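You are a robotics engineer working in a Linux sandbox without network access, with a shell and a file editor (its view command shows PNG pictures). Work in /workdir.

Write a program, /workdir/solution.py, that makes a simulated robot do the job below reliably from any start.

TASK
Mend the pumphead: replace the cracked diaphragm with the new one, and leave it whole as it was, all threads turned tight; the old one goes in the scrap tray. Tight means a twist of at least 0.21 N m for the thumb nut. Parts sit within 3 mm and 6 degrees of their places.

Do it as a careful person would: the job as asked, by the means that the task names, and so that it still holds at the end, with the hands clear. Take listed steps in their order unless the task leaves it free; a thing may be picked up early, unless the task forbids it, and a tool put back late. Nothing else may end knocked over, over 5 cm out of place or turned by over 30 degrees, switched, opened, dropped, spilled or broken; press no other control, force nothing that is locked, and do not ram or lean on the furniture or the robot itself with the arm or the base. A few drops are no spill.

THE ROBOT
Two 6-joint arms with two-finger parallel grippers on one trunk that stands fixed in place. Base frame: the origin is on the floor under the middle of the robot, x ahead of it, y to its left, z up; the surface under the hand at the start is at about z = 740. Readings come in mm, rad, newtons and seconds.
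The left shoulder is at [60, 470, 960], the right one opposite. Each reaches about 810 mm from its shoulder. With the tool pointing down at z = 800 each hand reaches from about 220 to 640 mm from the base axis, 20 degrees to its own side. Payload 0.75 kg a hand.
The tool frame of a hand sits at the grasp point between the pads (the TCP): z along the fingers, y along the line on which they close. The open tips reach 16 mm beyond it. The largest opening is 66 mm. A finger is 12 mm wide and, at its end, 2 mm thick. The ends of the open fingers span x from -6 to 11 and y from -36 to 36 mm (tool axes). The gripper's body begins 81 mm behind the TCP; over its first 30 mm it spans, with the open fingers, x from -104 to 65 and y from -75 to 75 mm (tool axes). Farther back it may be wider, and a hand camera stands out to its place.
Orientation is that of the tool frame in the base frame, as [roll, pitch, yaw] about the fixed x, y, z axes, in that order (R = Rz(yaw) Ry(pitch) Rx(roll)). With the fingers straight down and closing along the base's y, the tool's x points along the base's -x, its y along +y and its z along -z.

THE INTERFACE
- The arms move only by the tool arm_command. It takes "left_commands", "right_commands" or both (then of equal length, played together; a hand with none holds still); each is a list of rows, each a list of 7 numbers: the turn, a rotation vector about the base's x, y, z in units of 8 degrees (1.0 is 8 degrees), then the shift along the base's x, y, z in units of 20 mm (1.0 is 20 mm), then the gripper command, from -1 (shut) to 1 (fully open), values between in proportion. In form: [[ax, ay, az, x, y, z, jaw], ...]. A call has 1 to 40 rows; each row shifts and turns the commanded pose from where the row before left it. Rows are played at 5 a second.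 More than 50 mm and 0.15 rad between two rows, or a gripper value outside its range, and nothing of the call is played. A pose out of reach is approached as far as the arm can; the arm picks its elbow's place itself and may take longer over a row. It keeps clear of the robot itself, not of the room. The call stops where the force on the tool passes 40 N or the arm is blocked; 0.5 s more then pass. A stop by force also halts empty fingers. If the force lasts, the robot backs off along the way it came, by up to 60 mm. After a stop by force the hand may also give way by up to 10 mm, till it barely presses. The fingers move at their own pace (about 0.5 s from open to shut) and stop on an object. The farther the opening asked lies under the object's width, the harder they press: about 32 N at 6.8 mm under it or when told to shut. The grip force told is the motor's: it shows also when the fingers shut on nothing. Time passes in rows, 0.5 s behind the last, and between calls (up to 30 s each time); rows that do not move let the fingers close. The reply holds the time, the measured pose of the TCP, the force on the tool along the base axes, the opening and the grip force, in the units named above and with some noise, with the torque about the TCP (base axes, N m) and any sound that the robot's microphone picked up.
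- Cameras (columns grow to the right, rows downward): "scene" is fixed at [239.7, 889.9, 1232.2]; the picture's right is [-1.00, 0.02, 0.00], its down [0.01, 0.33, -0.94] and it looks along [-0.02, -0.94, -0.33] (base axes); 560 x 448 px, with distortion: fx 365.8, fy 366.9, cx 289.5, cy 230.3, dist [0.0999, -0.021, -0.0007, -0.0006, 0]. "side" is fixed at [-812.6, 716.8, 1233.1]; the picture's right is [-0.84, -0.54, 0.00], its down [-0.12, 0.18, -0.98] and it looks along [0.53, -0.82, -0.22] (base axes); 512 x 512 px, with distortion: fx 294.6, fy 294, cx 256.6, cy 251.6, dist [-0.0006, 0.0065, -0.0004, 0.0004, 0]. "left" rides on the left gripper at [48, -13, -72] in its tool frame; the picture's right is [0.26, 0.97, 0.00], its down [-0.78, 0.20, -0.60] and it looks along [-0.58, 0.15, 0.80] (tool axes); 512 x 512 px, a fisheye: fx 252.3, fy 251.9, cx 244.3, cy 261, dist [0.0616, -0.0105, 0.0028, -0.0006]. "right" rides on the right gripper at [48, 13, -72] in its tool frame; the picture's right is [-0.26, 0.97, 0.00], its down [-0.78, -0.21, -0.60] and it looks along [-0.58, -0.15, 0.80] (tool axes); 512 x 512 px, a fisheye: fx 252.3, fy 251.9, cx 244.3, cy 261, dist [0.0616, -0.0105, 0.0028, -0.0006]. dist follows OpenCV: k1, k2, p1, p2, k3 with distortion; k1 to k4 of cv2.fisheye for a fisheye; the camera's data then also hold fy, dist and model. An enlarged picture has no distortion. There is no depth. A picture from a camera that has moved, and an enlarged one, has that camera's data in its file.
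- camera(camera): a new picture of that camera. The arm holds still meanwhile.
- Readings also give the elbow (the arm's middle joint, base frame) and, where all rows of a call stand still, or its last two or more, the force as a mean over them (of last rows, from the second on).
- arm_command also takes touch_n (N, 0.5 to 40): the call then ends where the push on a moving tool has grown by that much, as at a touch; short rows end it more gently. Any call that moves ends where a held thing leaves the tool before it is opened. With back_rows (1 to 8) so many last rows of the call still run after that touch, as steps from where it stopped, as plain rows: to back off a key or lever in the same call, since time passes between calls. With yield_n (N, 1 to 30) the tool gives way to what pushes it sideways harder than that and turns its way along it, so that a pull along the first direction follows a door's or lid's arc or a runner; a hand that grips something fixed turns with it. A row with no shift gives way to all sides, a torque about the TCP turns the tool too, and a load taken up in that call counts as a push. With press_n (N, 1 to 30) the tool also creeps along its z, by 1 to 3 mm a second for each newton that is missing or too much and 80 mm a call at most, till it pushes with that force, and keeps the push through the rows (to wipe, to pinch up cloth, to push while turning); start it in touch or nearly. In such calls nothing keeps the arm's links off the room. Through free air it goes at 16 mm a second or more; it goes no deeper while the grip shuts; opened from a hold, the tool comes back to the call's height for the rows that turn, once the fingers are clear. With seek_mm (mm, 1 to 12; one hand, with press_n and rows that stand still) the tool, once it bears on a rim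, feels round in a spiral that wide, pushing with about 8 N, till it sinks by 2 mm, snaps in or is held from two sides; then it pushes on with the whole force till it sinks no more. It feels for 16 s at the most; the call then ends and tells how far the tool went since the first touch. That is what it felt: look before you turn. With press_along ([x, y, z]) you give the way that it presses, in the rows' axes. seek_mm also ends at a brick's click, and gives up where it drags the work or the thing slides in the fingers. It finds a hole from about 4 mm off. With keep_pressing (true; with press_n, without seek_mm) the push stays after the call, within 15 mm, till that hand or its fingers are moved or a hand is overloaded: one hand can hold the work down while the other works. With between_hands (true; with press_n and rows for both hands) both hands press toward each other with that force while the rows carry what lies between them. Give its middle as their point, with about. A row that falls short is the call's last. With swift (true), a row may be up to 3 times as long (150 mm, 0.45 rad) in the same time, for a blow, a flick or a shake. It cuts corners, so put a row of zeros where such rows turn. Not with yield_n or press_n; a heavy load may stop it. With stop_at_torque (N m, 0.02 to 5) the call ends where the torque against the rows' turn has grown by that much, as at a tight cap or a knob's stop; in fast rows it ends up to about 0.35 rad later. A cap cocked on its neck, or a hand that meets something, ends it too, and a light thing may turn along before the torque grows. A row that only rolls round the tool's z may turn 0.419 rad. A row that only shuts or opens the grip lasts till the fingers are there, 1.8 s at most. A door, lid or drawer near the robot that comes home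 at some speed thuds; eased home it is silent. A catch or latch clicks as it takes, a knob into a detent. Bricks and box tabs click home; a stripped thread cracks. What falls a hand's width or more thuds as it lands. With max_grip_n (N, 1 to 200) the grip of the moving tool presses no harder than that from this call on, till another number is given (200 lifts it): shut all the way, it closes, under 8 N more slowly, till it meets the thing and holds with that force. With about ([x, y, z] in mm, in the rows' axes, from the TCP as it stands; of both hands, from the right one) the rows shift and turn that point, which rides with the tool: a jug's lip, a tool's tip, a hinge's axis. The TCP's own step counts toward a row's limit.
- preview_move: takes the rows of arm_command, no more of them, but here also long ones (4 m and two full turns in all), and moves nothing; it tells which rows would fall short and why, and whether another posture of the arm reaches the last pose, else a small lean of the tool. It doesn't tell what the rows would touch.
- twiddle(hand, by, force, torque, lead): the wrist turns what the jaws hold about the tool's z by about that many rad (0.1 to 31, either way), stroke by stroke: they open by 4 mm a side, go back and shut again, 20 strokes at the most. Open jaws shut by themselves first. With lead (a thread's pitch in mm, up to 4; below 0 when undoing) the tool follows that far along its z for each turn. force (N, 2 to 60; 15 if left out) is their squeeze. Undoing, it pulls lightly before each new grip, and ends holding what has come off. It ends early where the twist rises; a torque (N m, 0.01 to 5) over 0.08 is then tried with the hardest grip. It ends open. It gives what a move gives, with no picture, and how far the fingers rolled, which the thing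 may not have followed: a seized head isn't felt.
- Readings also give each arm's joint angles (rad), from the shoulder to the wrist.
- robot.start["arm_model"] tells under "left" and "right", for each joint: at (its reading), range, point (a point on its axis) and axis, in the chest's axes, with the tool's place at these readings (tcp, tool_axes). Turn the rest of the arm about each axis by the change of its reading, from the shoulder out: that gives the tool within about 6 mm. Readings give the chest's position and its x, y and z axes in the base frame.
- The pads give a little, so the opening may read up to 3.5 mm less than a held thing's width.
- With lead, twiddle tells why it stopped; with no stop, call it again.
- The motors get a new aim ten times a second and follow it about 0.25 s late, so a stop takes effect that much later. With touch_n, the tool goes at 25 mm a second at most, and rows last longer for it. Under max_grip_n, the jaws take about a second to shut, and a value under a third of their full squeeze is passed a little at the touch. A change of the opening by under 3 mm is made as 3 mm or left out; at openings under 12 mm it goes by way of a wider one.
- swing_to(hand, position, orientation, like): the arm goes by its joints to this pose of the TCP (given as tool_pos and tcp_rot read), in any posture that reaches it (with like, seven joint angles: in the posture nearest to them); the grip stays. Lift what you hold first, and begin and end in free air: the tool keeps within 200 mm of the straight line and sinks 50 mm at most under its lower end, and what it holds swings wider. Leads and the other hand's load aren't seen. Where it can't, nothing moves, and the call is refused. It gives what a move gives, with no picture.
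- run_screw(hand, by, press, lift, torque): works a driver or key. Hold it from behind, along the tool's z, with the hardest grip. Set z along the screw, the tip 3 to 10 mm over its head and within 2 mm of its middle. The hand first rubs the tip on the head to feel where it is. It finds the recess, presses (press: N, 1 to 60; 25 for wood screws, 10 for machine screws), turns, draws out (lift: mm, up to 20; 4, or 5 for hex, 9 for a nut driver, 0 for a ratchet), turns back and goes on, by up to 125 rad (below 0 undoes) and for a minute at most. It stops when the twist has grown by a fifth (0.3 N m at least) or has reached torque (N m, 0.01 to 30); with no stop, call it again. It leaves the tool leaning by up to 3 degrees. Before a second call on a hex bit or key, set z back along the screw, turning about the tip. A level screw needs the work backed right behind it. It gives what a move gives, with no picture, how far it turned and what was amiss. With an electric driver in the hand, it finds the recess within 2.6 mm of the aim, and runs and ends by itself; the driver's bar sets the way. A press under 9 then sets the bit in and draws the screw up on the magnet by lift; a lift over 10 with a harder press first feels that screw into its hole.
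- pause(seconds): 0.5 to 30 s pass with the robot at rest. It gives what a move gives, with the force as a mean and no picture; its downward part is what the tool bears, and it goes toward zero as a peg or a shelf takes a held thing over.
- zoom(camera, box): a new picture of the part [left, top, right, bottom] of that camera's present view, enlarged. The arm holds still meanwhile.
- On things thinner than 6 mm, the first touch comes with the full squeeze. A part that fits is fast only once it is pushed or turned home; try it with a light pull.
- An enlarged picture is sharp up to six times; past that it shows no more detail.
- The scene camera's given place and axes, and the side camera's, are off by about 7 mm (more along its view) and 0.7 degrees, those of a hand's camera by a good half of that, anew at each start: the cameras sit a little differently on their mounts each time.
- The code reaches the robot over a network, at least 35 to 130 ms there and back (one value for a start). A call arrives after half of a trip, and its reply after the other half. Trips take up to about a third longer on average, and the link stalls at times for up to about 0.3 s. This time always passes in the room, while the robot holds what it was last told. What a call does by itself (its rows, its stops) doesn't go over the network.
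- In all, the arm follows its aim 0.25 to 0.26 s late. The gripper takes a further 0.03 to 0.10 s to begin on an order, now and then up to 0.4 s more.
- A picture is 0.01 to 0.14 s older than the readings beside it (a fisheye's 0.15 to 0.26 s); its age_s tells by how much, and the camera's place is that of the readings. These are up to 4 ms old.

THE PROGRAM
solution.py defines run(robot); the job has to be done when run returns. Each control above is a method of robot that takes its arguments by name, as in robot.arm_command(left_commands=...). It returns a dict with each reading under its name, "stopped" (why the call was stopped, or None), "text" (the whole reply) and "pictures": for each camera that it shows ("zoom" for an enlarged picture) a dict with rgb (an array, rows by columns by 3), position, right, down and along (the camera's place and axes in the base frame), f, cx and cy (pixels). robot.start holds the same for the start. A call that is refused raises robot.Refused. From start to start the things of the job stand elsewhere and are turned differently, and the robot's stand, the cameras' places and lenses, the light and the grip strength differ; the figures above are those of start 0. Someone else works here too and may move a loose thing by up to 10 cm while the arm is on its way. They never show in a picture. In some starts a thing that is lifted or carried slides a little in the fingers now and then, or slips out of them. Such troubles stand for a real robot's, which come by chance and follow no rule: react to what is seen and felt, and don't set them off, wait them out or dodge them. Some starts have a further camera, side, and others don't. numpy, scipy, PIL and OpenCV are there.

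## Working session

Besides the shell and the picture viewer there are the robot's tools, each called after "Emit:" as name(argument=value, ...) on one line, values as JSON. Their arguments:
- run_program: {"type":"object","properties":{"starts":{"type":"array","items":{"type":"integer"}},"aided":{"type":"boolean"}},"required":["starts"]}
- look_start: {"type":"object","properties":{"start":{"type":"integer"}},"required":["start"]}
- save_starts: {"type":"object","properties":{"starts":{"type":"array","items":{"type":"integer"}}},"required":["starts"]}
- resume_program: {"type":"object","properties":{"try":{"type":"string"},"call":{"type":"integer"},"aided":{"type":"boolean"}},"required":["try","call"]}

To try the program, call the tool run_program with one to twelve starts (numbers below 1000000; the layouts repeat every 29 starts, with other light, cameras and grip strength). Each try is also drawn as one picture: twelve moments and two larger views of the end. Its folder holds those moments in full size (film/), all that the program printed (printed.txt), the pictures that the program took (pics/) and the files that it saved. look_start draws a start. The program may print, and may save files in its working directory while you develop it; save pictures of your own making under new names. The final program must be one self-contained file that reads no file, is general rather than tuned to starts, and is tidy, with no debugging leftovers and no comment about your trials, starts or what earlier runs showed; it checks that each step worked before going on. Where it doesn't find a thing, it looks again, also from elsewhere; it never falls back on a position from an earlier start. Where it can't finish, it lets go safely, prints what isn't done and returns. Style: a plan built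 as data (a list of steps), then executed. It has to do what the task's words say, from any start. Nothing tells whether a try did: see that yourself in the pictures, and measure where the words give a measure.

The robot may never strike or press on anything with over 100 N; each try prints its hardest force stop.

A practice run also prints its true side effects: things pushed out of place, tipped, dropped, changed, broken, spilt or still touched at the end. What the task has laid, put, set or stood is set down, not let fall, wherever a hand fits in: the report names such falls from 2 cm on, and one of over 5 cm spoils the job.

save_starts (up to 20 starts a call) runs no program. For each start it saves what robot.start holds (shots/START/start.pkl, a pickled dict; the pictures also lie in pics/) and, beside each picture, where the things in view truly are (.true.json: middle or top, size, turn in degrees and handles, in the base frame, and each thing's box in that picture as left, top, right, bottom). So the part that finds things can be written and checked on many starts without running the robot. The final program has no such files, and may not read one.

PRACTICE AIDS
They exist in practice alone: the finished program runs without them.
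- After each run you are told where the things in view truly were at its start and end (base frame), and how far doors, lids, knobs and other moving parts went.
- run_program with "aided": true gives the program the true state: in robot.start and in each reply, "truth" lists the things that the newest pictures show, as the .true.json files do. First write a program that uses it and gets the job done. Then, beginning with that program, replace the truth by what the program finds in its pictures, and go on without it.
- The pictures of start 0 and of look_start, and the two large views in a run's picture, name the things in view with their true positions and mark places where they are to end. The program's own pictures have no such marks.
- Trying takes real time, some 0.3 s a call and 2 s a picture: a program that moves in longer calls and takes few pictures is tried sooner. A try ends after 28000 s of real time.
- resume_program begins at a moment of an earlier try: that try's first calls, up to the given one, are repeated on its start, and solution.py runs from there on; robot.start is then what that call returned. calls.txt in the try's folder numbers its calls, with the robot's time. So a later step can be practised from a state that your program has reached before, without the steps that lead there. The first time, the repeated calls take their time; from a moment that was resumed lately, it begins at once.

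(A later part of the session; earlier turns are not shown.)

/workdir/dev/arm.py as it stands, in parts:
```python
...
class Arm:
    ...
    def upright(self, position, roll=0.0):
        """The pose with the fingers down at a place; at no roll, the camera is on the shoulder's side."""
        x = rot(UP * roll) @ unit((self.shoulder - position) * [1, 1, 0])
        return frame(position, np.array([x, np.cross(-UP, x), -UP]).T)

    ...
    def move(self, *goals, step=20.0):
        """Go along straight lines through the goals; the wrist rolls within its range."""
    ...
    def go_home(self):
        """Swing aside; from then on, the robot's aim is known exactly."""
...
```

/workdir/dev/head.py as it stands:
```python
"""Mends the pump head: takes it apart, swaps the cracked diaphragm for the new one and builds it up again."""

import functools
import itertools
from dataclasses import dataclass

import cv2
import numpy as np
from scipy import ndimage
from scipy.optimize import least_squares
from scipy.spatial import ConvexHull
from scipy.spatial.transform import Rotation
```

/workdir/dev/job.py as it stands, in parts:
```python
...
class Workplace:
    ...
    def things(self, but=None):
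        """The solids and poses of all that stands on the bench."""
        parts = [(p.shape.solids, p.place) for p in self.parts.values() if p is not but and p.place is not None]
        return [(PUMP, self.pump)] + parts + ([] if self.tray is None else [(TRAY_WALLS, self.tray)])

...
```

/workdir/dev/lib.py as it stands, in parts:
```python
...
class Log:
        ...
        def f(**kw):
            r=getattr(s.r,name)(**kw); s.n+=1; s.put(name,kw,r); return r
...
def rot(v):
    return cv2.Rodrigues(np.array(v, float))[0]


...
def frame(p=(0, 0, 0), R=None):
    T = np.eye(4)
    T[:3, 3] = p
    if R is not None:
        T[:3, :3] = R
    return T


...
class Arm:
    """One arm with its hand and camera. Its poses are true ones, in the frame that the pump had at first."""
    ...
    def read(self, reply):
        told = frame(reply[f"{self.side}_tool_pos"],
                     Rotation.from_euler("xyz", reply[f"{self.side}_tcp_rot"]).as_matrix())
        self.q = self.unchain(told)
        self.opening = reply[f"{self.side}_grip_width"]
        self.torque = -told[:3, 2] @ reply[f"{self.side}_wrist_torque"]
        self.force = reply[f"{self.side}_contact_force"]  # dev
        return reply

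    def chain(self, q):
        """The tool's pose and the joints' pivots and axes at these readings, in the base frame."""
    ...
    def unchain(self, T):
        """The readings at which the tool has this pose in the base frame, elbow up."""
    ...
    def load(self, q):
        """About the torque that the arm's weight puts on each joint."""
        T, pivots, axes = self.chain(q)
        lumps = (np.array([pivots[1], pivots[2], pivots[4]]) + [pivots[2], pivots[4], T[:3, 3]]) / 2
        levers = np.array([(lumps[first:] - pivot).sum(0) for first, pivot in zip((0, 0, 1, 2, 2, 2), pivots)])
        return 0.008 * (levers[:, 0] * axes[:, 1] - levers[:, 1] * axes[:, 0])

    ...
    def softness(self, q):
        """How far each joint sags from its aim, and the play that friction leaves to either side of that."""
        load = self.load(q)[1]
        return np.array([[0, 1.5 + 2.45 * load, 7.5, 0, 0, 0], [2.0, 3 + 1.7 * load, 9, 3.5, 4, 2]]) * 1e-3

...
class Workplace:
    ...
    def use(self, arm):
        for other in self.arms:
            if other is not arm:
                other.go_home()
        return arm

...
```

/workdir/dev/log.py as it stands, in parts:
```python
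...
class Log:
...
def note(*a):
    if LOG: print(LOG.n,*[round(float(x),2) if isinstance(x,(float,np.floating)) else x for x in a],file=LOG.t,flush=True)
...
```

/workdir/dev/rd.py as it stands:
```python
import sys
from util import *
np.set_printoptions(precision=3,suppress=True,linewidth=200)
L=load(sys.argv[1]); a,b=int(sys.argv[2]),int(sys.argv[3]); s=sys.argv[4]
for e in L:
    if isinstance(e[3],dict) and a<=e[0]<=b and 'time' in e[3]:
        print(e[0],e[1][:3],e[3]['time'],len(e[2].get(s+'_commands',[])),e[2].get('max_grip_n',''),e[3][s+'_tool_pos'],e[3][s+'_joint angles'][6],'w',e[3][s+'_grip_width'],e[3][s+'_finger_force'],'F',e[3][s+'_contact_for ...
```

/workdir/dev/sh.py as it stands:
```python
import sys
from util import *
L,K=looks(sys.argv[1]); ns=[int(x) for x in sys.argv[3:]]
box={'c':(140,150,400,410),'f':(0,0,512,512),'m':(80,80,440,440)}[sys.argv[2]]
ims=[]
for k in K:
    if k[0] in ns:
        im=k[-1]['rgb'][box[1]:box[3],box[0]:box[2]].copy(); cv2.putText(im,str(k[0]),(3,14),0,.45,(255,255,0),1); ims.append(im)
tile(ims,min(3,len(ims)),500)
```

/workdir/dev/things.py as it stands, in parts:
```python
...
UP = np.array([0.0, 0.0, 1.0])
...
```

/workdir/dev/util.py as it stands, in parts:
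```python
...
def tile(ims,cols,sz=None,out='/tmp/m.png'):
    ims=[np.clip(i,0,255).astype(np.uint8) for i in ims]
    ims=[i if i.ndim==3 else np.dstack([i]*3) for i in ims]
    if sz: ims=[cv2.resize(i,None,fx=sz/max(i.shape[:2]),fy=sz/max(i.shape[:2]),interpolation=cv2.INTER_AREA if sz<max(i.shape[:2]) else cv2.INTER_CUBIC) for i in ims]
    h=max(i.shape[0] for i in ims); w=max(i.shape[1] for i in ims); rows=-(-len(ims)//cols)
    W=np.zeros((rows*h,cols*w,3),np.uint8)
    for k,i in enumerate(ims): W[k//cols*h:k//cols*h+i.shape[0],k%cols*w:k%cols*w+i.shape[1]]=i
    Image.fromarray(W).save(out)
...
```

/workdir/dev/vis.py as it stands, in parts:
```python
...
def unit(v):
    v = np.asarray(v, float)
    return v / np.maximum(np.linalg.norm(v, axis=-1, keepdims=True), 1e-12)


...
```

View /tmp/m.png

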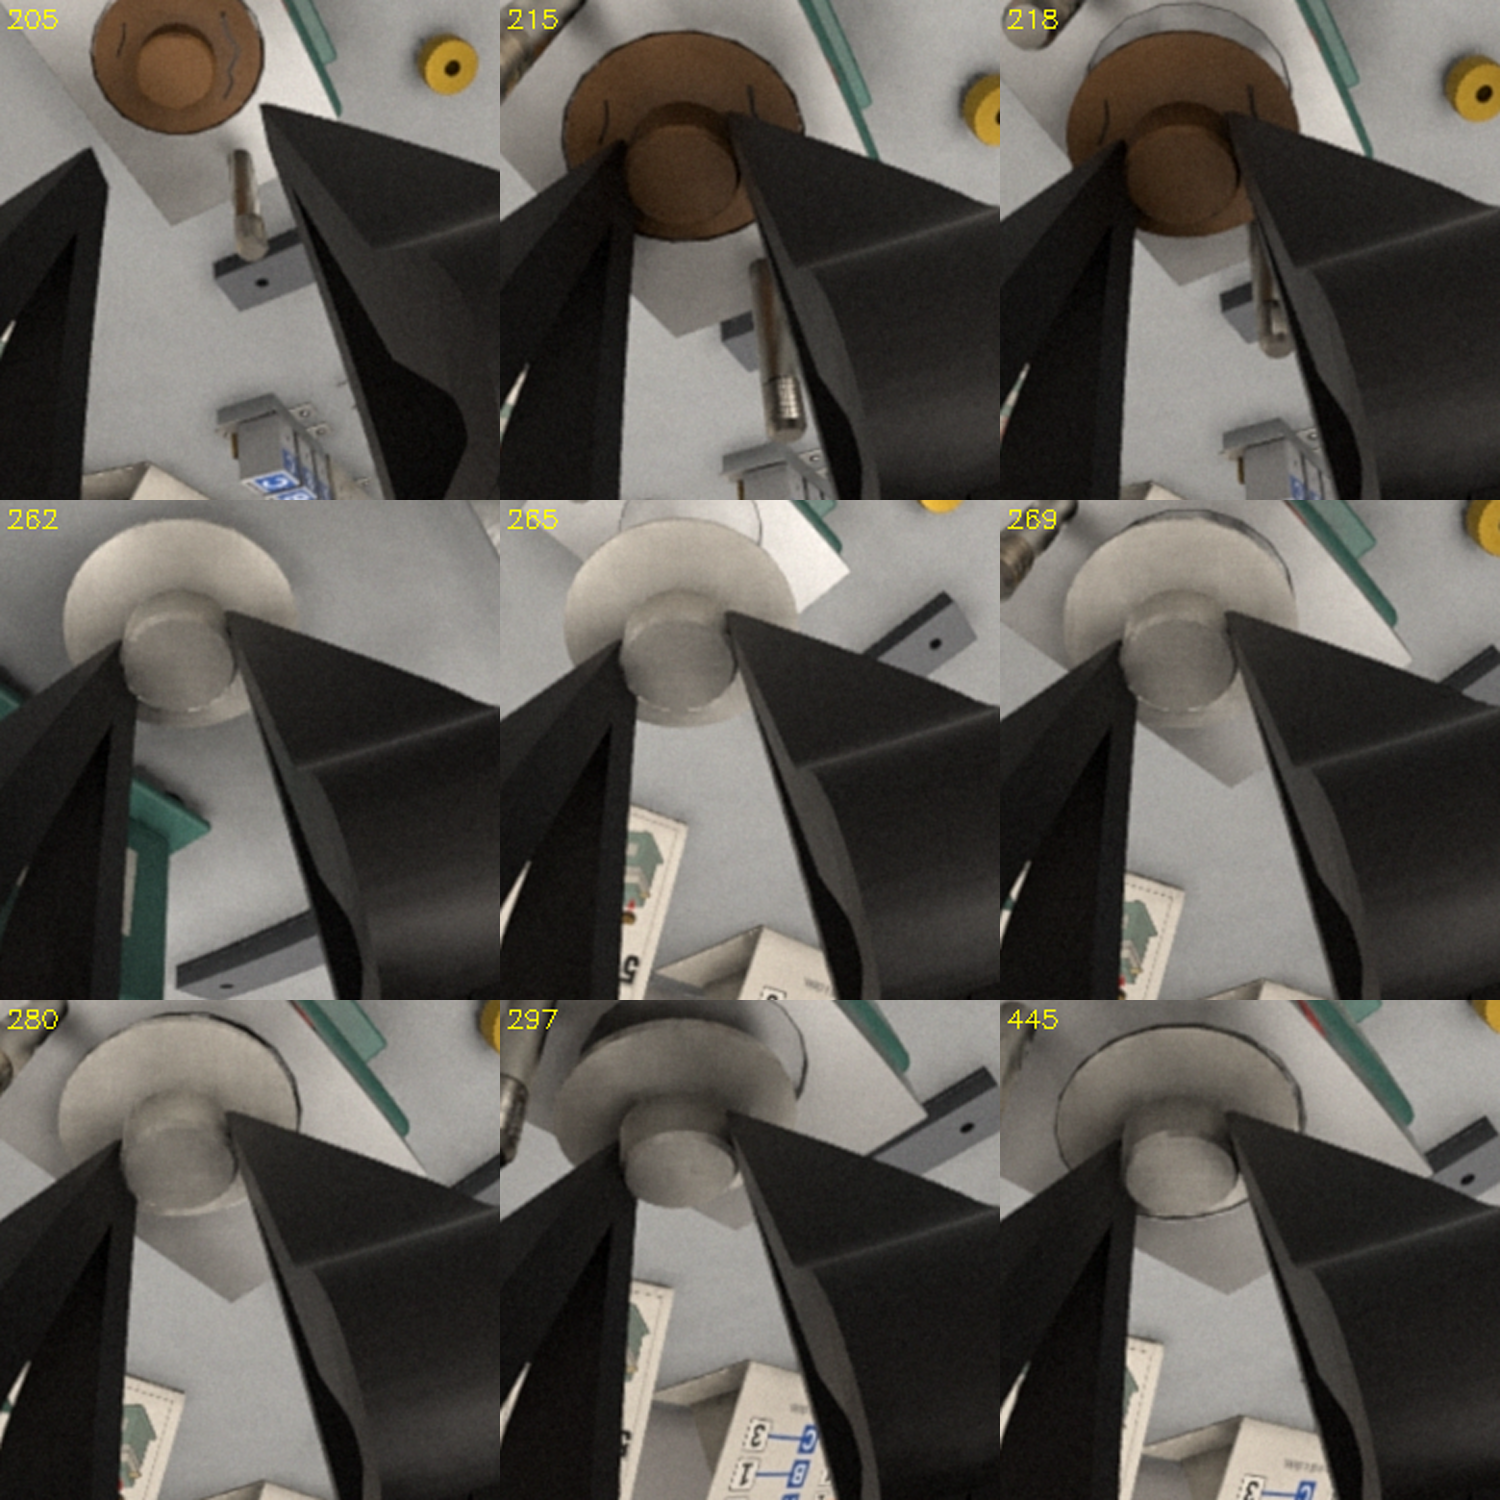

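```bash
cd /workdir/dev && cat > rj.py <<'E'
import sys
from util import *
np.set_printoptions(precision=1,suppress=True,linewidth=200)
from lib import *
np.set_printoptions(precision=1,suppress=True,linewidth=200)
run=sys.argv[1]; L=load(run); a,b=int(sys.argv[2]),int(sys.argv[3]); s=sys.argv[4]
st=pickle.load(open(sorted(glob.glob(f'../runs/{run}/state*.pkl'))[0],'rb'))
class R: start=st['start']
A=Arm(R,s); q0=None
for e in L:
    if isinstance(e[3],dict) and 'time' in e[3]:
        if e[1]=='swing_to' and e[2]['hand']==s: A.aim=frame(e[2]['position'],Rotation.from_euler('xyz',e[2]['orientation']).as_matrix())
        aims=[]
        for r in e[2].get(s+'_commands',[]):
            r=np.array(r); A.aim=frame(A.aim[:3,3]+r[3:6]*20,rot(r[:3]*np.radians(8))@A.aim[:3,:3]); aims.append(A.unchain(A.aim))
        q0=A.q; A.read(e[3])
        if e[3]['stopped']: A.aim=A.chain(A.q)[0]
        if a<=e[0]<=b:
            print(e[0],e[1][:3],len(aims),e[3][s+'_tool_pos'],'dq',(A.q-q0)[:5]*1e3,'push-q',((aims[-2]-A.q)[:5]*1e3 if len(aims)>1 else ''),'rest-q',(A.unchain(A.aim)-A.q)[:5]*1e3)
print(A.softness(A.q)*1e3)
E
python3 rj.py 016_start17 266 280 right;  python3 rj.py 016_start17 246 258 right
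```

```text
266 arm 23 [383.3, -36.9, 875.3] dq [   1.6   37.   136.1   -3.  -165.3] push-q [  0.9   9.5 -23.8  -0.9   2.5] rest-q [  0.7  -8.3 -33.4  -0.4   6.5]
267 arm 6 [384.4, -35.4, 871.7] dq [-0.1  8.  -2.6  0.3 -9.4] push-q [  2.2   5.1 -33.5  -0.6   1.4] rest-q [  0.8 -12.7 -23.9  -0.6   5.4]
268 pau 0 [384.5, -35.3, 872.0] dq [-0.   0.3 -1.6  0.   1.3] push-q  rest-q [  0.8 -13.  -22.3  -0.6   4.1]
270 arm 3 [385.6, -34.3, 870.5] dq [  3.9  -1.1   7.2 -12.3 -16.2] push-q [  4.4  -0.3 -17.9  -4.5   4.4] rest-q [  1.7 -16.3 -17.9  -0.3   8. ]
271 arm 3 [383.8, -35.6, 866.8] dq [-0.8 -0.8 14.1  5.6 -7.8] push-q [  0.7 -20.  -24.8   3.3   9.7] rest-q [  0.7 -20.  -24.8  -0.9   9.7]
272 arm 3 [384.1, -35.1, 865.7] dq [ 0.   1.   1.8  0.3 -5.9] push-q [ -0.1 -21.8 -29.6   5.1   7.8] rest-q [ -0.1 -21.8 -21.    0.9   7.8]
273 arm 3 [384.0, -35.3, 866.0] dq [-0.1 -1.2  1.3 -0.  -0. ] push-q [ -0.  -19.6 -34.4  -0.2  15. ] rest-q [ -0.  -19.6 -25.5  -0.2  11.4]
274 arm 3 [383.3, -35.1, 867.9] dq [-0.5 -1.8 -3.3  5.   6.5] push-q [  0.4   3.8 -39.4   0.8  17.3] rest-q [  0.4 -13.2 -30.5  -3.6  13.7]
275 arm 3 [385.0, -34.0, 866.9] dq [  0.3   1.9  -0.1  -4.4 -10.2] push-q [ -0.4  -0.5 -28.6  -2.3  12.1] rest-q [ -0.4 -18.9 -19.7   1.5  12.1]
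276 arm 3 [383.9, -33.7, 869.7] dq [  0.6 -10.3   9.5   3.7  -5.9] push-q [ -0.7 -30.9 -20.5   1.    7.9] rest-q [ -0.7 -12.5 -20.5  -2.4   7.9]
277 arm 3 [384.0, -35.5, 868.4] dq [ -1.1  11.5 -16.9  -2.8  24.2] push-q [  1.    3.6 -31.4  -4.7   8.7] rest-q [  1.  -13.7 -22.5  -1.7   5.1]
278 arm 8 [385.4, -34.0, 863.6] dq [  3.3   4.1   8.8 -10.3 -23.9] push-q [  3.1  12.9 -18.8  -1.7   3.6] rest-q [  0.1  -7.2 -18.8   1.8   7.6]
279 pau 0 [385.2, -34.3, 863.6] dq [ 0.  -0.7  1.3 -0.1  0.4] push-q  rest-q [  0.1  -6.5 -20.1   1.9   7.2]
[[ 0.  21.   7.5  0.   0.   0. ]
 [ 2.  16.5  9.   3.5  4.   2. ]]
246 arm 4 [277.7, -45.9, 787.2] dq [ -0.2  16.8  -0.6  -1.  -13.1] push-q [ -5.6  -0.2 -26.3   6.5   6.7] rest-q [ -2.8 -16.4 -16.7   3.5  10.7]
247 arm 3 [277.2, -46.2, 787.3] dq [-0.3  0.6 -1.5  2.8  4.8] push-q [ -2.4 -17.  -15.2   0.6   6. ] rest-q [ -2.4 -17.  -15.2   0.6   6. ]
248 arm 3 [277.4, -45.9, 787.3] dq [-0.  -0.1  0.2 -0.2 -2.1] push-q [ -4.9 -19.5 -10.9   0.9   4. ] rest-q [ -2.4 -19.5 -10.9   0.9   4. ]
249 arm 3 [277.7, -46.1, 787.3] dq [-0.7 -0.1  0.2 -0.1 -0.1] push-q [ -4.5 -19.5 -10.9   0.8   2.1] rest-q [ -1.8 -19.5 -10.9   0.8   2.1]
250 arm 11 [278.0, -44.8, 773.4] dq [ -0.1  30.8  -3.7   2.3 -27.2] push-q [ -2.5  -5.7 -18.   -1.3   3.2] rest-q [ -1.7 -22.   -9.4  -1.3   7.2]
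251 arm 3 [278.0, -45.0, 773.4] dq [ 0.6 -0.4  0.8 -2.4 -0.3] push-q [ -0.7 -19.4 -11.5  -5.9  11.4] rest-q [ -0.7 -19.4 -11.5  -3.2   7.8]
252 arm 3 [277.9, -45.0, 773.5] dq [ 0.2 -0.3  0.2  0.   0.1] push-q [ -0.3 -19.5 -10.9  -9.2  10.2] rest-q [ -0.3 -19.5 -10.9  -5.8   6.6]
253 arm 3 [278.3, -45.2, 773.5] dq [-0.1  0.1 -0.2 -2.4  0.2] push-q [ -0.  -19.9 -10.5  -8.6   9.8] rest-q [ -0.  -19.9 -10.5  -4.6   6.2]
254 arm 3 [278.2, -45.3, 773.5] dq [ 0.9  0.8 -1.6 -2.2  2.9] push-q [ -1.  -20.6  -9.1  -6.1   7.1] rest-q [ -1.  -20.6  -9.1  -2.1   3.5]
255 arm 3 [278.1, -45.5, 773.6] dq [ 0.8 -0.7  1.  -2.4 -0.1] push-q [ -0.9 -19.1 -11.8  -6.1   9.4] rest-q [ -0.9 -19.1 -11.7  -2.1   5.8]
256 arm 3 [277.8, -45.3, 773.5] dq [-0.1 -0.9  2.1  2.3 -3.3] push-q [ -5.3 -18.9 -12.8   4.6  11.5] rest-q [ -2.6 -18.9 -12.8   0.5   7.9]
257 arm 3 [277.9, -45.5, 773.5] dq [-0.3 -0.4  0.8 -0.1 -0.4] push-q [ -2.3 -18.6 -13.5   0.6   8.3] rest-q [ -2.3 -18.6 -13.5   0.6   8.3]
258 pau 0 [277.9, -45.5, 773.6] dq [ 0.  -0.2 -0.   0.   0.2] push-q  rest-q [ -2.3 -18.4 -13.5   0.6   8.1]
[[ 0.  21.   7.5  0.   0.   0. ]
 [ 2.  16.5  9.   3.5  4.   2. ]]
```

```bash
cd /workdir/dev && python3 rj.py 016_start17 259 266 right; python3 rd.py 016_start17 263 279 right;  python3 rj.py 016_start17 202 216 right; grep -n ">>" ../runs/016_start17/notes.txt | cut -c1-200
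```

```text
260 arm 10 [278.1, -44.7, 793.7] dq [  1.  -40.7  -2.2  -1.5  36. ] push-q [ -1.3 -33.6 -23.6   1.1  14. ] rest-q [ -1.3 -17.4 -14.    1.1  10. ]
261 pau 0 [278.1, -44.6, 793.8] dq [ 0.9  0.2 -0.7 -2.4  0.7] push-q  rest-q [ -2.2 -17.6 -13.3   3.5   9.3]
263 arm 16 [384.0, -36.4, 935.7] dq [-173.1   63.6 -620.6   14.7  554. ] push-q [  2.2  -1.1 -40.4  -3.5  14.2] rest-q [  2.2  -1.1 -40.4  -3.5  14.2]
264 pau 0 [384.1, -36.3, 935.9] dq [-0.   0.7 -1.9 -0.   1.2] push-q  rest-q [  2.3  -1.8 -38.5  -3.5  13. ]
266 arm 23 [383.3, -36.9, 875.3] dq [   1.6   37.   136.1   -3.  -165.3] push-q [  0.9   9.5 -23.8  -0.9   2.5] rest-q [  0.7  -8.3 -33.4  -0.4   6.5]
[[ 0.  21.   7.5  0.   0.   0. ]
 [ 2.  16.5  9.   3.5  4.   2. ]]
263 arm 667.1 16  [384.0, -36.4, 935.7] -0.087 w 20.4 18.6 F [-2.3, -2.8, 0.0] [-0.02, 0.08, -0.07]
264 pau 668.1 0  [384.1, -36.3, 935.9] -0.087 w 20.4 19.1 F [-1.4, -1.8, -0.7] [-0.07, 0.03, -0.02]
266 arm 674.0 23  [383.3, -36.9, 875.3] -0.091 w 20.4 18.8 F [-2.7, -2.9, -1.1] [-0.04, 0.03, -0.01]
267 arm 675.7 6  [384.4, -35.4, 871.7] -0.096 w 20.4 19.3 F [-4.2, -5.5, -1.9] [0.12, -0.11, 0.01]
268 pau 676.8 0  [384.5, -35.3, 872.0] -0.096 w 20.4 19.4 F [-3.7, -5.4, -1.9] [0.12, -0.11, 0.01]
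270 arm 678.5 3  [385.6, -34.3, 870.5] -0.091 w 20.4 19.4 F [4.1, 5.8, -0.4] [0.07, -0.11, 0.01]
271 arm 679.7 3  [383.8, -35.6, 866.8] -0.089 w 20.4 19.5 F [5.3, 8.1, -0.7] [-0.13, 0.06, 0.02]
272 arm 680.9 3  [384.1, -35.1, 865.7] -0.091 w 20.4 18.8 F [6.3, 9.1, -0.2] [-0.05, 0.03, -0.02]
273 arm 682.0 3  [384.0, -35.3, 866.0] -0.091 w 20.4 19.0 F [5.3, 8.8, -0.3] [-0.13, 0.09, -0.04]
274 arm 683.2 3  [383.3, -35.1, 867.9] -0.091 w 20.4 18.9 F [4.0, 5.9, 1.0] [-0.16, 0.1, -0.01]
275 arm 684.3 3  [385.0, -34.0, 866.9] -0.091 w 20.4 19.3 F [3.9, 6.5, -0.3] [0.13, -0.08, -0.02]
276 arm 685.5 3  [383.9, -33.7, 869.7] -0.091 w 20.4 18.8 F [4.0, 6.8, 0.2] [-0.19, 0.04, 0.03]
277 arm 686.7 3  [384.0, -35.5, 868.4] -0.091 w 20.4 18.9 F [-1.3, -2.0, -1.6] [0.15, -0.09, -0.03]
278 arm 688.8 8  [385.4, -34.0, 863.6] -0.089 w 20.4 19.3 F [-1.9, -4.0, 1.4] [0.16, -0.13, 0.0]
279 pau 689.9 0  [385.2, -34.3, 863.6] -0.089 w 20.4 19.7 F [-2.3, -3.7, 0.7] [0.15, -0.09, 0.01]
202 arm 17 [383.3, -30.1, 901.7] dq [ 389.2  588.  -876.3   -0.7  285.2] push-q [-4.3 -2.5 -5.5  0.9  1.7] rest-q [ -4.3 -20.9 -16.4   0.9   6. ]
203 arm 3 [383.6, -29.6, 901.6] dq [-0.3  0.1  0.   1.  -3. ] push-q [ -4.  -21.  -16.5  -0.1   8.9] rest-q [ -4.  -21.  -16.5  -0.1   8.9]
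204 pau 0 [383.5, -29.7, 901.6] dq [ 0.  -0.7  1.3  0.  -0.6] push-q  rest-q [ -4.1 -20.3 -17.8  -0.1   9.6]
206 arm 7 [384.1, -34.5, 875.4] dq [ -6.3   5.1  78.9   0.3 -79.6] push-q [ -2.4  -0.7 -12.2   1.2   3. ] rest-q [  0.6 -19.1 -23.1   0.7   7.3]
207 pau 0 [384.2, -34.4, 875.7] dq [-0.   0.4 -1.8  0.   1.4] push-q  rest-q [  0.6 -19.5 -21.3   0.7   5.9]
209 arm 3 [384.8, -32.3, 870.4] dq [ -0.2   2.7  12.6   4.4 -27.6] push-q [ 0.1 -4.1  0.3  0.2  1.6] rest-q [  0.1 -22.4 -10.6  -2.3   5.9]
210 arm 3 [384.8, -32.3, 869.0] dq [ 0.7  0.7  3.5 -1.9 -4.9] push-q [ -0.6 -23.1 -14.2  -0.4  10.7] rest-q [ -0.6 -23.1 -14.2  -0.4  10.7]
211 arm 10 [383.5, -34.2, 856.4] dq [ -0.7   9.3  25.8   1.4 -27.1] push-q [ 0.2 -1.3 -8.6 -1.7  0.4] rest-q [  0.2 -19.6 -19.5  -1.7   4.7]
212 arm 3 [384.4, -32.7, 856.7] dq [ 0.6 -1.3  1.3 -0.7 -9.8] push-q [ -0.7 -21.2 -10.7   1.   -1.2] rest-q [ -0.7 -21.2 -10.7   1.    2.7]
213 arm 3 [384.4, -34.1, 853.1] dq [ -1.3   0.6  11.3  -0.7 -10. ] push-q [  0.6 -21.8 -22.    1.7  12.7] rest-q [  0.6 -21.8 -22.    1.7  12.7]
214 pau 0 [384.4, -34.1, 853.2] dq [ 0.  -0.1 -0.1  0.   0.2] push-q  rest-q [  0.6 -21.7 -21.9   1.7  12.4]
216 arm 10 [384.8, -33.7, 872.9] dq [  0.2 -20.2 -29.5  -0.8  46.2] push-q [ -0.5 -38.2 -18.9   1.    5.5] rest-q [ -0.5 -19.9  -7.9   1.    1.4]
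[[ 0.  21.   7.5  0.   0.   0. ]
 [ 2.  16.5  9.   3.5  4.   2. ]]
2:1   >> arm_command {} None ['right hand out of reach, approached as far as the arm can: row 9 (row 9: joint 5 at its end (1 is at the shoulder); short by 4.0 mm and 0.0 rad)']
```

```bash
cd /workdir/dev && cat > tr.py <<'E'
import sys
from util import *
L=load(sys.argv[1]); last={}
for e in L:
    if isinstance(e[3],dict):
        for t in e[3].get('truth') or []:
            if any(a in t['name'] for a in sys.argv[2:]) and 'centre' in t:
                v=(tuple(t['centre']),t['yaw'],t['tilt'])
                if last.get(t['name'])!=v: print(e[0],t['name'],v); last[t['name']]=v
E
python3 tr.py 016_start17 'spare pump'; python3 rd.py 016_start17 281 295 right; python3 sh.py 016_start17 m 265 357 283
```

```text
0 spare pump ((382.0, -70.0, 810.0), -90.0, 0)
284 spare pump ((379.0, -71.0, 810.0), -89.0, 0)
281 arm 692.4 7  [386.0, -32.4, 867.1] -0.087 w 20.4 19.3 F [-7.1, -7.9, -1.4] [0.14, -0.1, 0.0]
282 pau 693.5 0  [386.0, -32.4, 867.2] -0.087 w 20.4 20.0 F [-6.1, -7.1, -1.0] [0.14, -0.07, 0.0]
284 arm 695.6 4  [346.2, -86.8, 858.3] -0.089 w 20.4 18.5 F [1.4, 2.5, -0.9] [-0.16, 0.13, 0.05]
285 arm 696.9 4  [380.4, -40.5, 869.4] -0.113 w 20.2 19.3 F [-2.1, -1.9, -0.3] [-0.01, 0.06, 0.02]
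286 arm 698.1 3  [384.1, -35.2, 866.4] -0.113 w 20.2 19.1 F [4.7, 6.0, -0.1] [-0.11, 0.08, 0.03]
287 arm 699.2 3  [385.0, -34.6, 865.8] -0.113 w 20.2 18.6 F [5.6, 7.7, 0.6] [-0.15, 0.08, -0.01]
288 arm 700.4 3  [384.7, -35.3, 867.8] -0.113 w 20.2 18.9 F [-4.3, -5.9, -2.1] [0.16, -0.1, -0.01]
289 arm 701.6 3  [383.8, -35.5, 863.5] -0.115 w 20.2 18.5 F [5.1, 7.9, -0.2] [-0.08, 0.13, 0.04]
290 arm 702.7 3  [383.5, -36.1, 864.0] -0.115 w 20.2 19.2 F [2.8, 3.9, -1.0] [-0.12, 0.13, 0.0]
291 arm 703.9 3  [384.1, -35.0, 862.1] -0.115 w 20.2 19.4 F [7.0, 8.1, 1.6] [-0.2, 0.07, 0.01]
292 arm 705.2 4  [384.9, -34.2, 862.1] -0.112 w 20.2 19.1 F [3.8, 5.4, 7.1] [-0.24, 0.13, -0.02]
293 pau 706.3 0  [384.9, -34.1, 862.1] -0.112 w 20.2 18.6 F [5.3, 6.3, 5.2] [-0.29, 0.11, 0.0]
295 arm 709.0 8  [383.3, -37.7, 866.5] -0.126 w 20.2 18.7 F [4.4, 4.5, -0.5] [-0.13, 0.1, 0.03]
```

View /tmp/m.png

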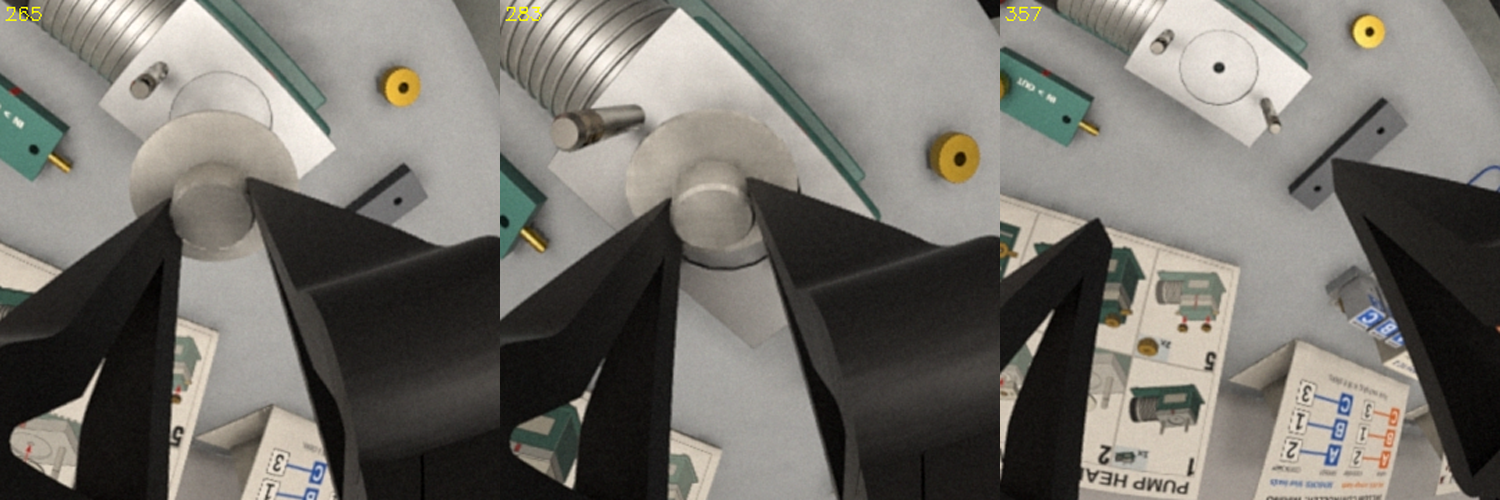

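```bash
cd /workdir/dev && cat > rk.py <<'E'
import sys
from util import *
from lib import *
import matplotlib; matplotlib.use('Agg')
E
python3 rk.py 2>&1 | tail -1; cat > rk.py <<'E'
import sys
from util import *
from lib import *
np.set_printoptions(precision=1,suppress=True,linewidth=200)
def series(run,s):
    L=load(run)
    st=pickle.load(open(sorted(glob.glob(f'../runs/{run}/state*.pkl'),key=lambda f:int(f.split('state')[1][:-4]))[0],'rb'))
    class R: start=st['start']
    A=Arm(R,s); A.aim=st['arms'][s=='right']['aim']; out=[]
    for e in L:
        if isinstance(e[3],dict) and 'time' in e[3]:
            if e[1]=='swing_to' and e[2]['hand']==s: A.aim=frame(e[2]['position'],Rotation.from_euler('xyz',e[2]['orientation']).as_matrix())
            aims=[A.unchain(A.aim)]
            for r in e[2].get(s+'_commands',[]):
                r=np.array(r); A.aim=frame(A.aim[:3,3]+r[3:6]*20,rot(r[:3]*np.radians(8))@A.aim[:3,:3]); aims.append(A.unchain(A.aim))
            q0=A.q; A.read(e[3])
            if e[3]['stopped']: A.aim=A.chain(A.q)[0]
            elif len(aims)>3: out.append((e[0],q0,A.q,np.array(aims),e[3]))
    return A,out
if __name__=='__main__':
    A,out=series(sys.argv[1],sys.argv[2])
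    im=np.full((1000,1500,3),255,np.uint8); N=out[-1][0]
    for j in range(5):
        for d in(-20,-10,0,10,20): cv2.line(im,(0,100+200*j+3*d),(1500,100+200*j+3*d),(0,0,0) if d==0 else (220,220,220),1)
    for n in range(0,N,50): cv2.putText(im,str(n),(int(n*1480/N),995),0,.5,(0,0,0),1)
    for n,q0,q,aims,r in out:
        sag,play=A.softness(q); way=np.sign(aims[-2]-aims[-1])*(np.abs(aims[-2]-aims[-1])>play*.4)
        res=(aims[-2]-q+sag-way*play)*1e3
        for j in range(5):
            if way[j] and (q-q0)[j]*way[j]>2e-3: cv2.circle(im,(int(n*1480/N),int(100+200*j-3*res[j])),3,(255,0,0) if way[j]>0 else (0,0,255),-1)
    tile([im],1)
    for n,q0,q,aims,r in out:
        if n==263: print(aims*1e3)
E
python3 rk.py 016_start17 right
```

```text
ModuleNotFoundError: No module named 'matplotlib'
[[1100.   644.1 1484.8  -11.6 1004.9  -80.7]
 [1101.5  590.5 1467.9  -13.8 1047.2  -81.6]
 [1101.9  557.6 1453.5  -13.9 1094.7  -81.2]
 [1101.8  527.5 1434.6  -14.1 1144.   -80.8]
 [1101.8  500.2 1411.1  -14.2 1195.   -80.4]
 [1101.8  475.9 1382.9  -14.3 1247.6  -80. ]
 [1101.7  454.8 1349.8  -14.5 1302.   -79.6]
 [1101.7  437.  1311.6  -14.6 1358.   -79.3]
 [1067.2  503.3 1252.1   -7.9 1382.2  -50.6]
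 [1037.   541.5 1186.4   -6.1 1409.5  -22. ]
 [1008.   583.4 1113.2   -4.3 1440.6    6.6]
 [ 980.2  629.7 1031.2   -2.6 1476.3   35.2]
 [ 953.7  681.8  937.5   -0.8 1517.9   63.8]
 [ 928.3  741.9  827.5    0.8 1567.8   92.4]
 [ 931.3  724.2  837.1   -3.9 1563.8   89.5]
 [ 931.3  724.2  837.1   -3.9 1563.8   89.5]
 [ 931.3  724.2  837.1   -3.9 1563.8   89.5]]
```

View /tmp/m.png

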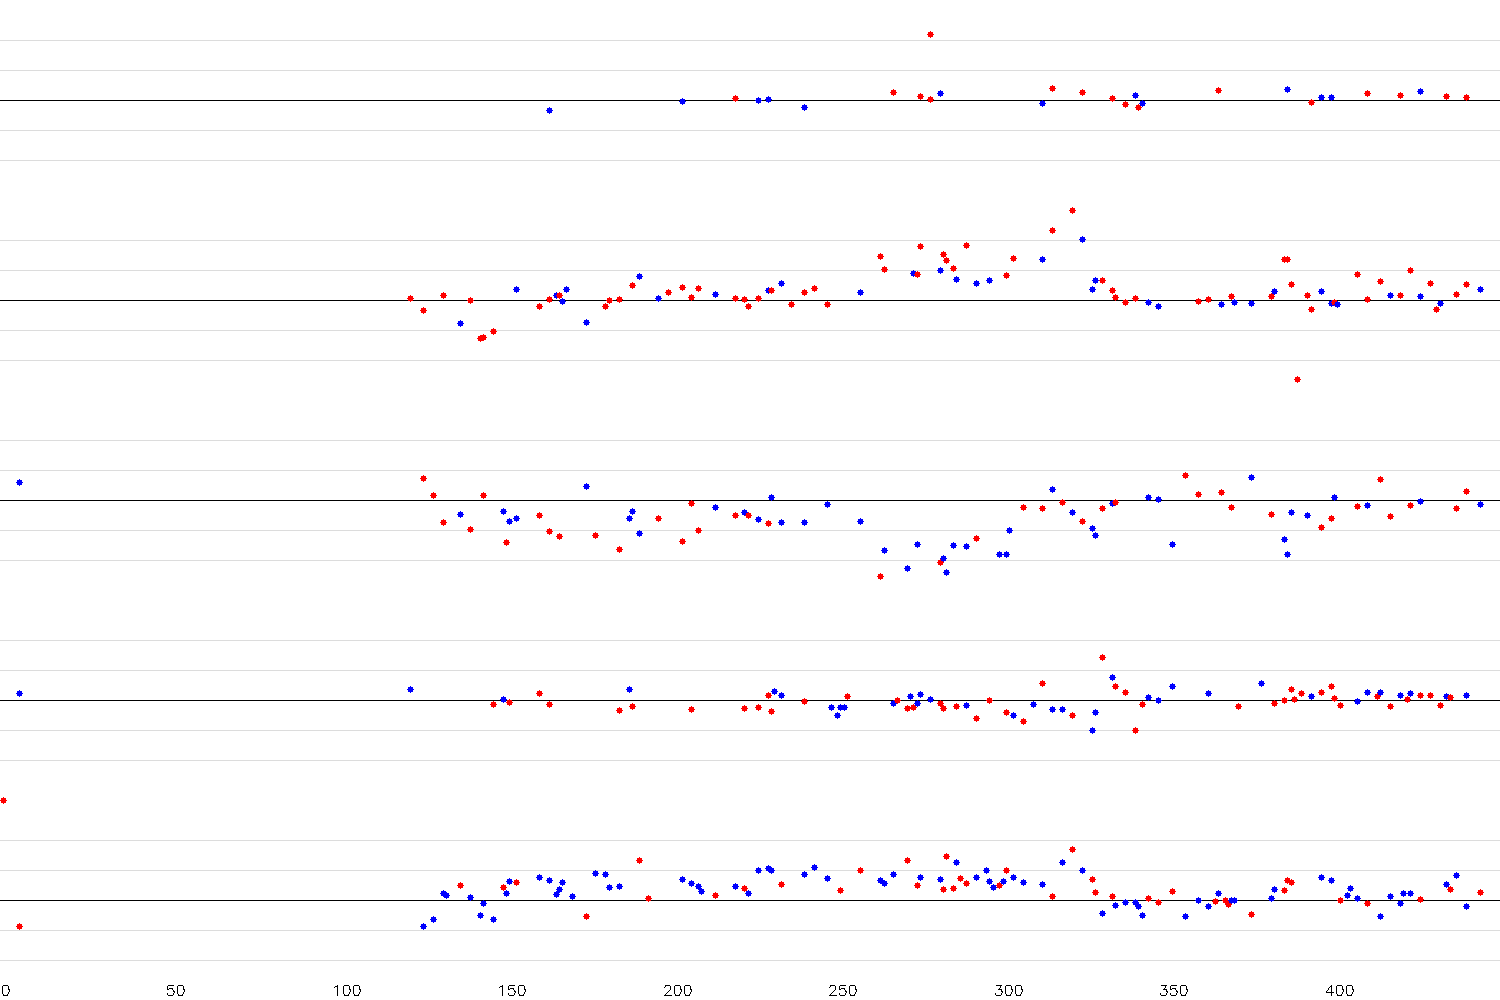

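```bash
cd /workdir/dev && cat > rl.py <<'E'
from rk import *
s=sys.argv[2]; A,out=series(sys.argv[1],s)
X=[];Y=[];N=[]
for n,q0,q,aims,r in out:
    T,P,Ax=A.chain(q); F=np.array(r[s+'_contact_force']); M=np.array(r[s+'_wrist_torque'])
    tau=-np.array([a@(M+np.cross((T[:3,3]-p)/1e3,F)) for p,a in zip(P,Ax)])
    X.append(((aims[-1]-q+np.pi)%(2*np.pi)-np.pi+A.softness(q)[0])*1e3); Y.append(tau); N.append(n)
X,Y,N=map(np.array,(X,Y,N)); ims=[]
for j in range(6):
    im=np.full((500,500,3),255,np.uint8); sy=200/np.percentile(np.abs(Y[:,j]),97); sx=[20,7,7,15,12,20][j]
    cv2.line(im,(0,250),(500,250),(0,0,0));cv2.line(im,(250,0),(250,500),(0,0,0))
    for d in(-20,-10,10,20): cv2.line(im,(250+sx*d,0),(250+sx*d,500),(220,220,220))
    for x,y,n in zip(X[:,j],Y[:,j],N):
        c=cv2.applyColorMap(np.uint8([[255*(n-N[0])/(N[-1]-N[0])]]),cv2.COLORMAP_JET)[0,0,::-1]
        cv2.circle(im,(int(250+sx*x),int(250-sy*y)),3,[int(v) for v in c],-1)
    cv2.putText(im,f'j{j} top={250/sy:.2f}Nm',(5,15),0,.5,(0,0,0)); ims.append(im)
tile(ims,3)
E
python3 rl.py 016_start17 right
```

```text
(no output)
```

View /tmp/m.png

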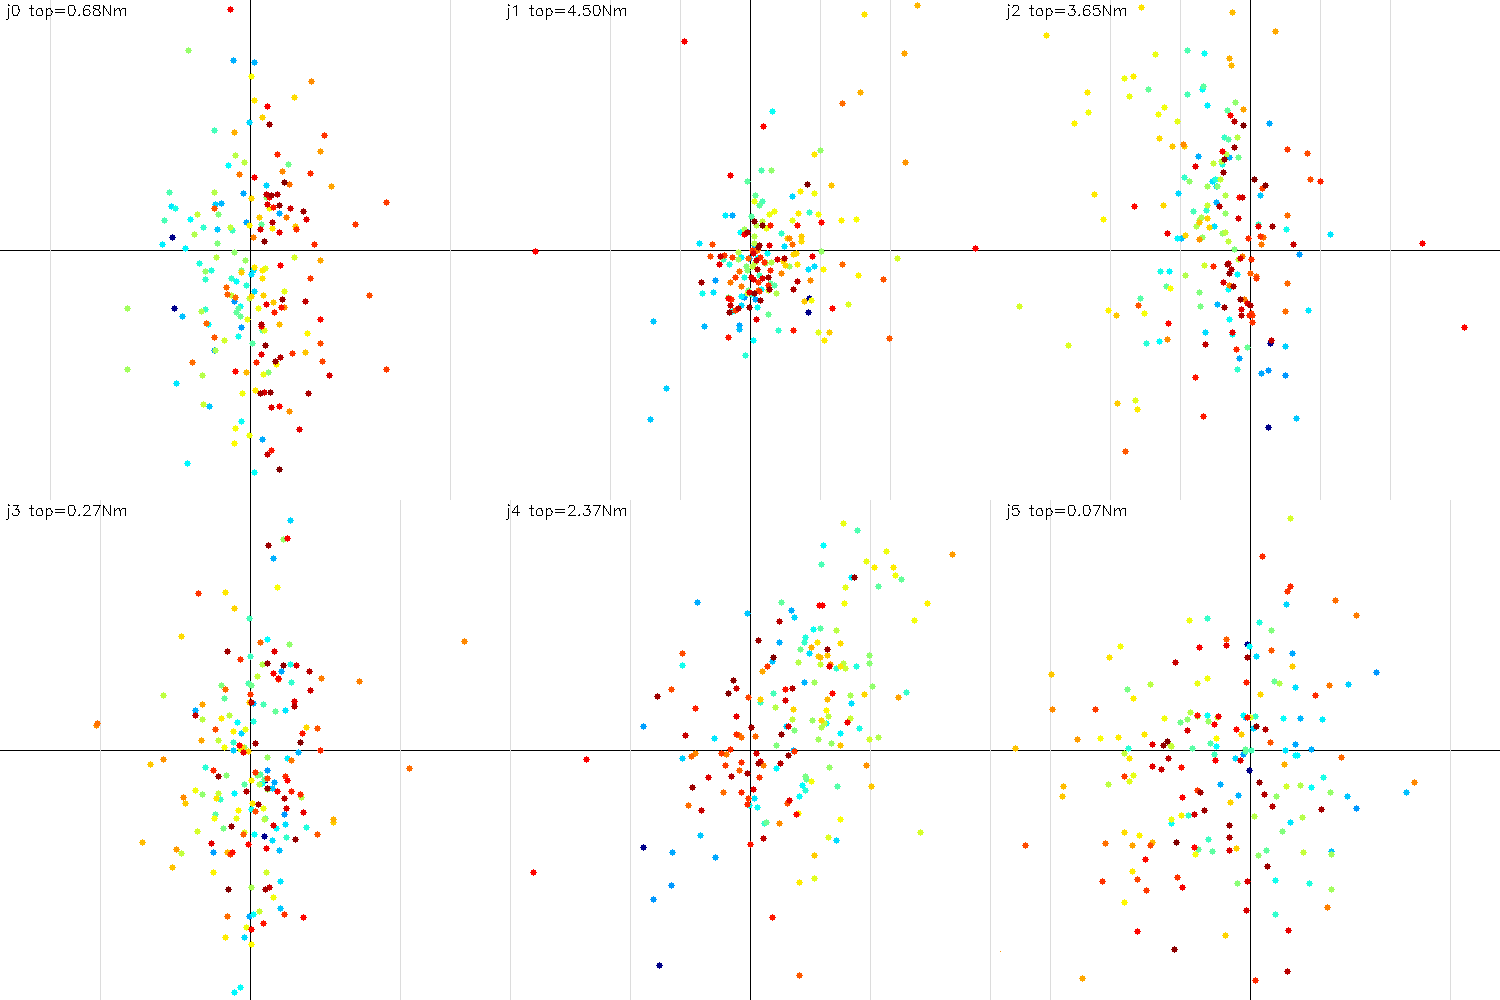

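```bash
cd /workdir/dev && cat > e7.py <<'E'
import re
def run(robot):
    robot=Log(robot); A=Arm(robot,'right'); B=Arm(robot,'left'); B.go_home(); A.go_home()
    def probe(tag):
        out=[]
        for rep in range(2):
            turn=-A.aim[:3,2]*(3.4-A.unchain(A.aim)[5])
            t=robot.r.preview_move(right_commands=[[*(turn/2/np.radians(8)),0,0,0,1]]*2)['text']
            if tag=='start' and rep==0: note(t)
            out.append(re.findall(r'and ([0-9.]+) rad',t)[-1:])
            W=A.aim[:3,3]-A.hand_length*A.aim[:3,2]-A.pivots[1]; u=unit(W*[1,1,0]); goal=u*np.sqrt(603**2-100**2)+UP*100; v=unit(goal)
            t=robot.r.preview_move(right_commands=[[0,0,0,*((goal-W)/20),1]]+[[0,0,0,*(v*.3/20),1]]*39)['text']
            if tag=='start' and rep==0: note(t)
            out.append(t[:90])
        note(tag,out)
    probe('start')
    for k in range(4): A.play(np.zeros((3,6))); probe('zero')
    A.play(np.zeros((40,6))); probe('zero40')
    A.play(np.tile([0,0,.004,.004,0,0],(40,1))); A.aim=frame(A.aim[:3,3]+[3.2,0,0],rot(UP*np.radians(8)*.16)@A.aim[:3,:3]); probe('tiny40')
    for k in range(5):
        A.move(A.upright(np.array([400,-100,220]),1.5),A.upright(np.array([330,-400,290]),0)); probe('long')
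    A.go_home(); probe('swing')
E
cat > mke.sh <<'E'
#!/bin/bash
cd /workdir/dev; cat log.py head.py vis.py things.py arm.py job.py $1 > ../solution.py
E
chmod +x mke.sh; ./mke.sh e7.py
```

```text
(no output)
```

Emit:
run_program(starts=[17], aided=true)

```text
start 17: the program ran to its end; ended at 70 s after 66 calls; force stops 0; side effects: none; picture: runs/017_start17/film.png
truly, at the start (base frame, mm): new diaphragm middle [274.0, -43.0, 752.0], turned 38.0 degrees; valve plate middle [382.0, -30.0, 844.0], turned -90.0 degrees; head cover middle [382.0, -30.0, 862.0], turned -90.0 degrees; thumb nut middle [382.0, 9.0, 878.0], turned -90.0 degrees; thumb nut middle [382.0, -69.0, 878.0], turned -90.0 degrees; scrap tray top [392.0, -265.0, 744.0], turned 90.0 degrees; spare pump middle [382.0, -70.0, 810.0], turned -90.0 degrees; spares block middle [382.0, 140.0, 748.0], turned -90.0 degrees; blue plug middle [403.0, 300.0, 746.0], turned 90.0 degrees; blue lead middle [308.0, 323.0, 743.0]; blue plug middle [403.0, 346.0, 746.0], turned 90.0 degrees; scrap tray middle [392.0, -265.0, 752.0], turned -90.0 degrees; leaflet middle [721.0, -23.0, 873.0], turned -76.0 degrees; blue plug middle [403.0, 395.0, 746.0], turned 90.0 degrees
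truly, at the end (base frame, mm): new diaphragm middle [274.0, -43.0, 752.0], turned 38.0 degrees; valve plate middle [382.0, -30.0, 844.0], turned -90.0 degrees; head cover middle [382.0, -30.0, 862.0], turned -90.0 degrees; thumb nut middle [382.0, 9.0, 878.0], turned -90.0 degrees; thumb nut middle [382.0, -69.0, 878.0], turned -90.0 degrees; scrap tray top [392.0, -265.0, 744.0], turned 90.0 degrees; blue lead middle [308.0, 418.0, 743.0]; cold pack middle [352.0, -440.0, 748.0], turned -95.0 degrees; blue plug middle [403.0, 395.0, 746.0], turned 90.0 degrees; blue plug middle [403.0, 441.0, 746.0], turned 90.0 degrees; blue plug middle [403.0, 346.0, 746.0], turned 90.0 degrees; blue lead middle [308.0, 323.0, 743.0]; blue plug middle [403.0, 488.0, 746.0], turned 90.0 degrees; blue plug middle [403.0, 300.0, 746.0], turned 90.0 degrees; sample case middle [462.0, -440.0, 749.0], turned -86.0 degrees; scrap tray middle [392.0, -265.0, 752.0], turned -90.0 degrees
```

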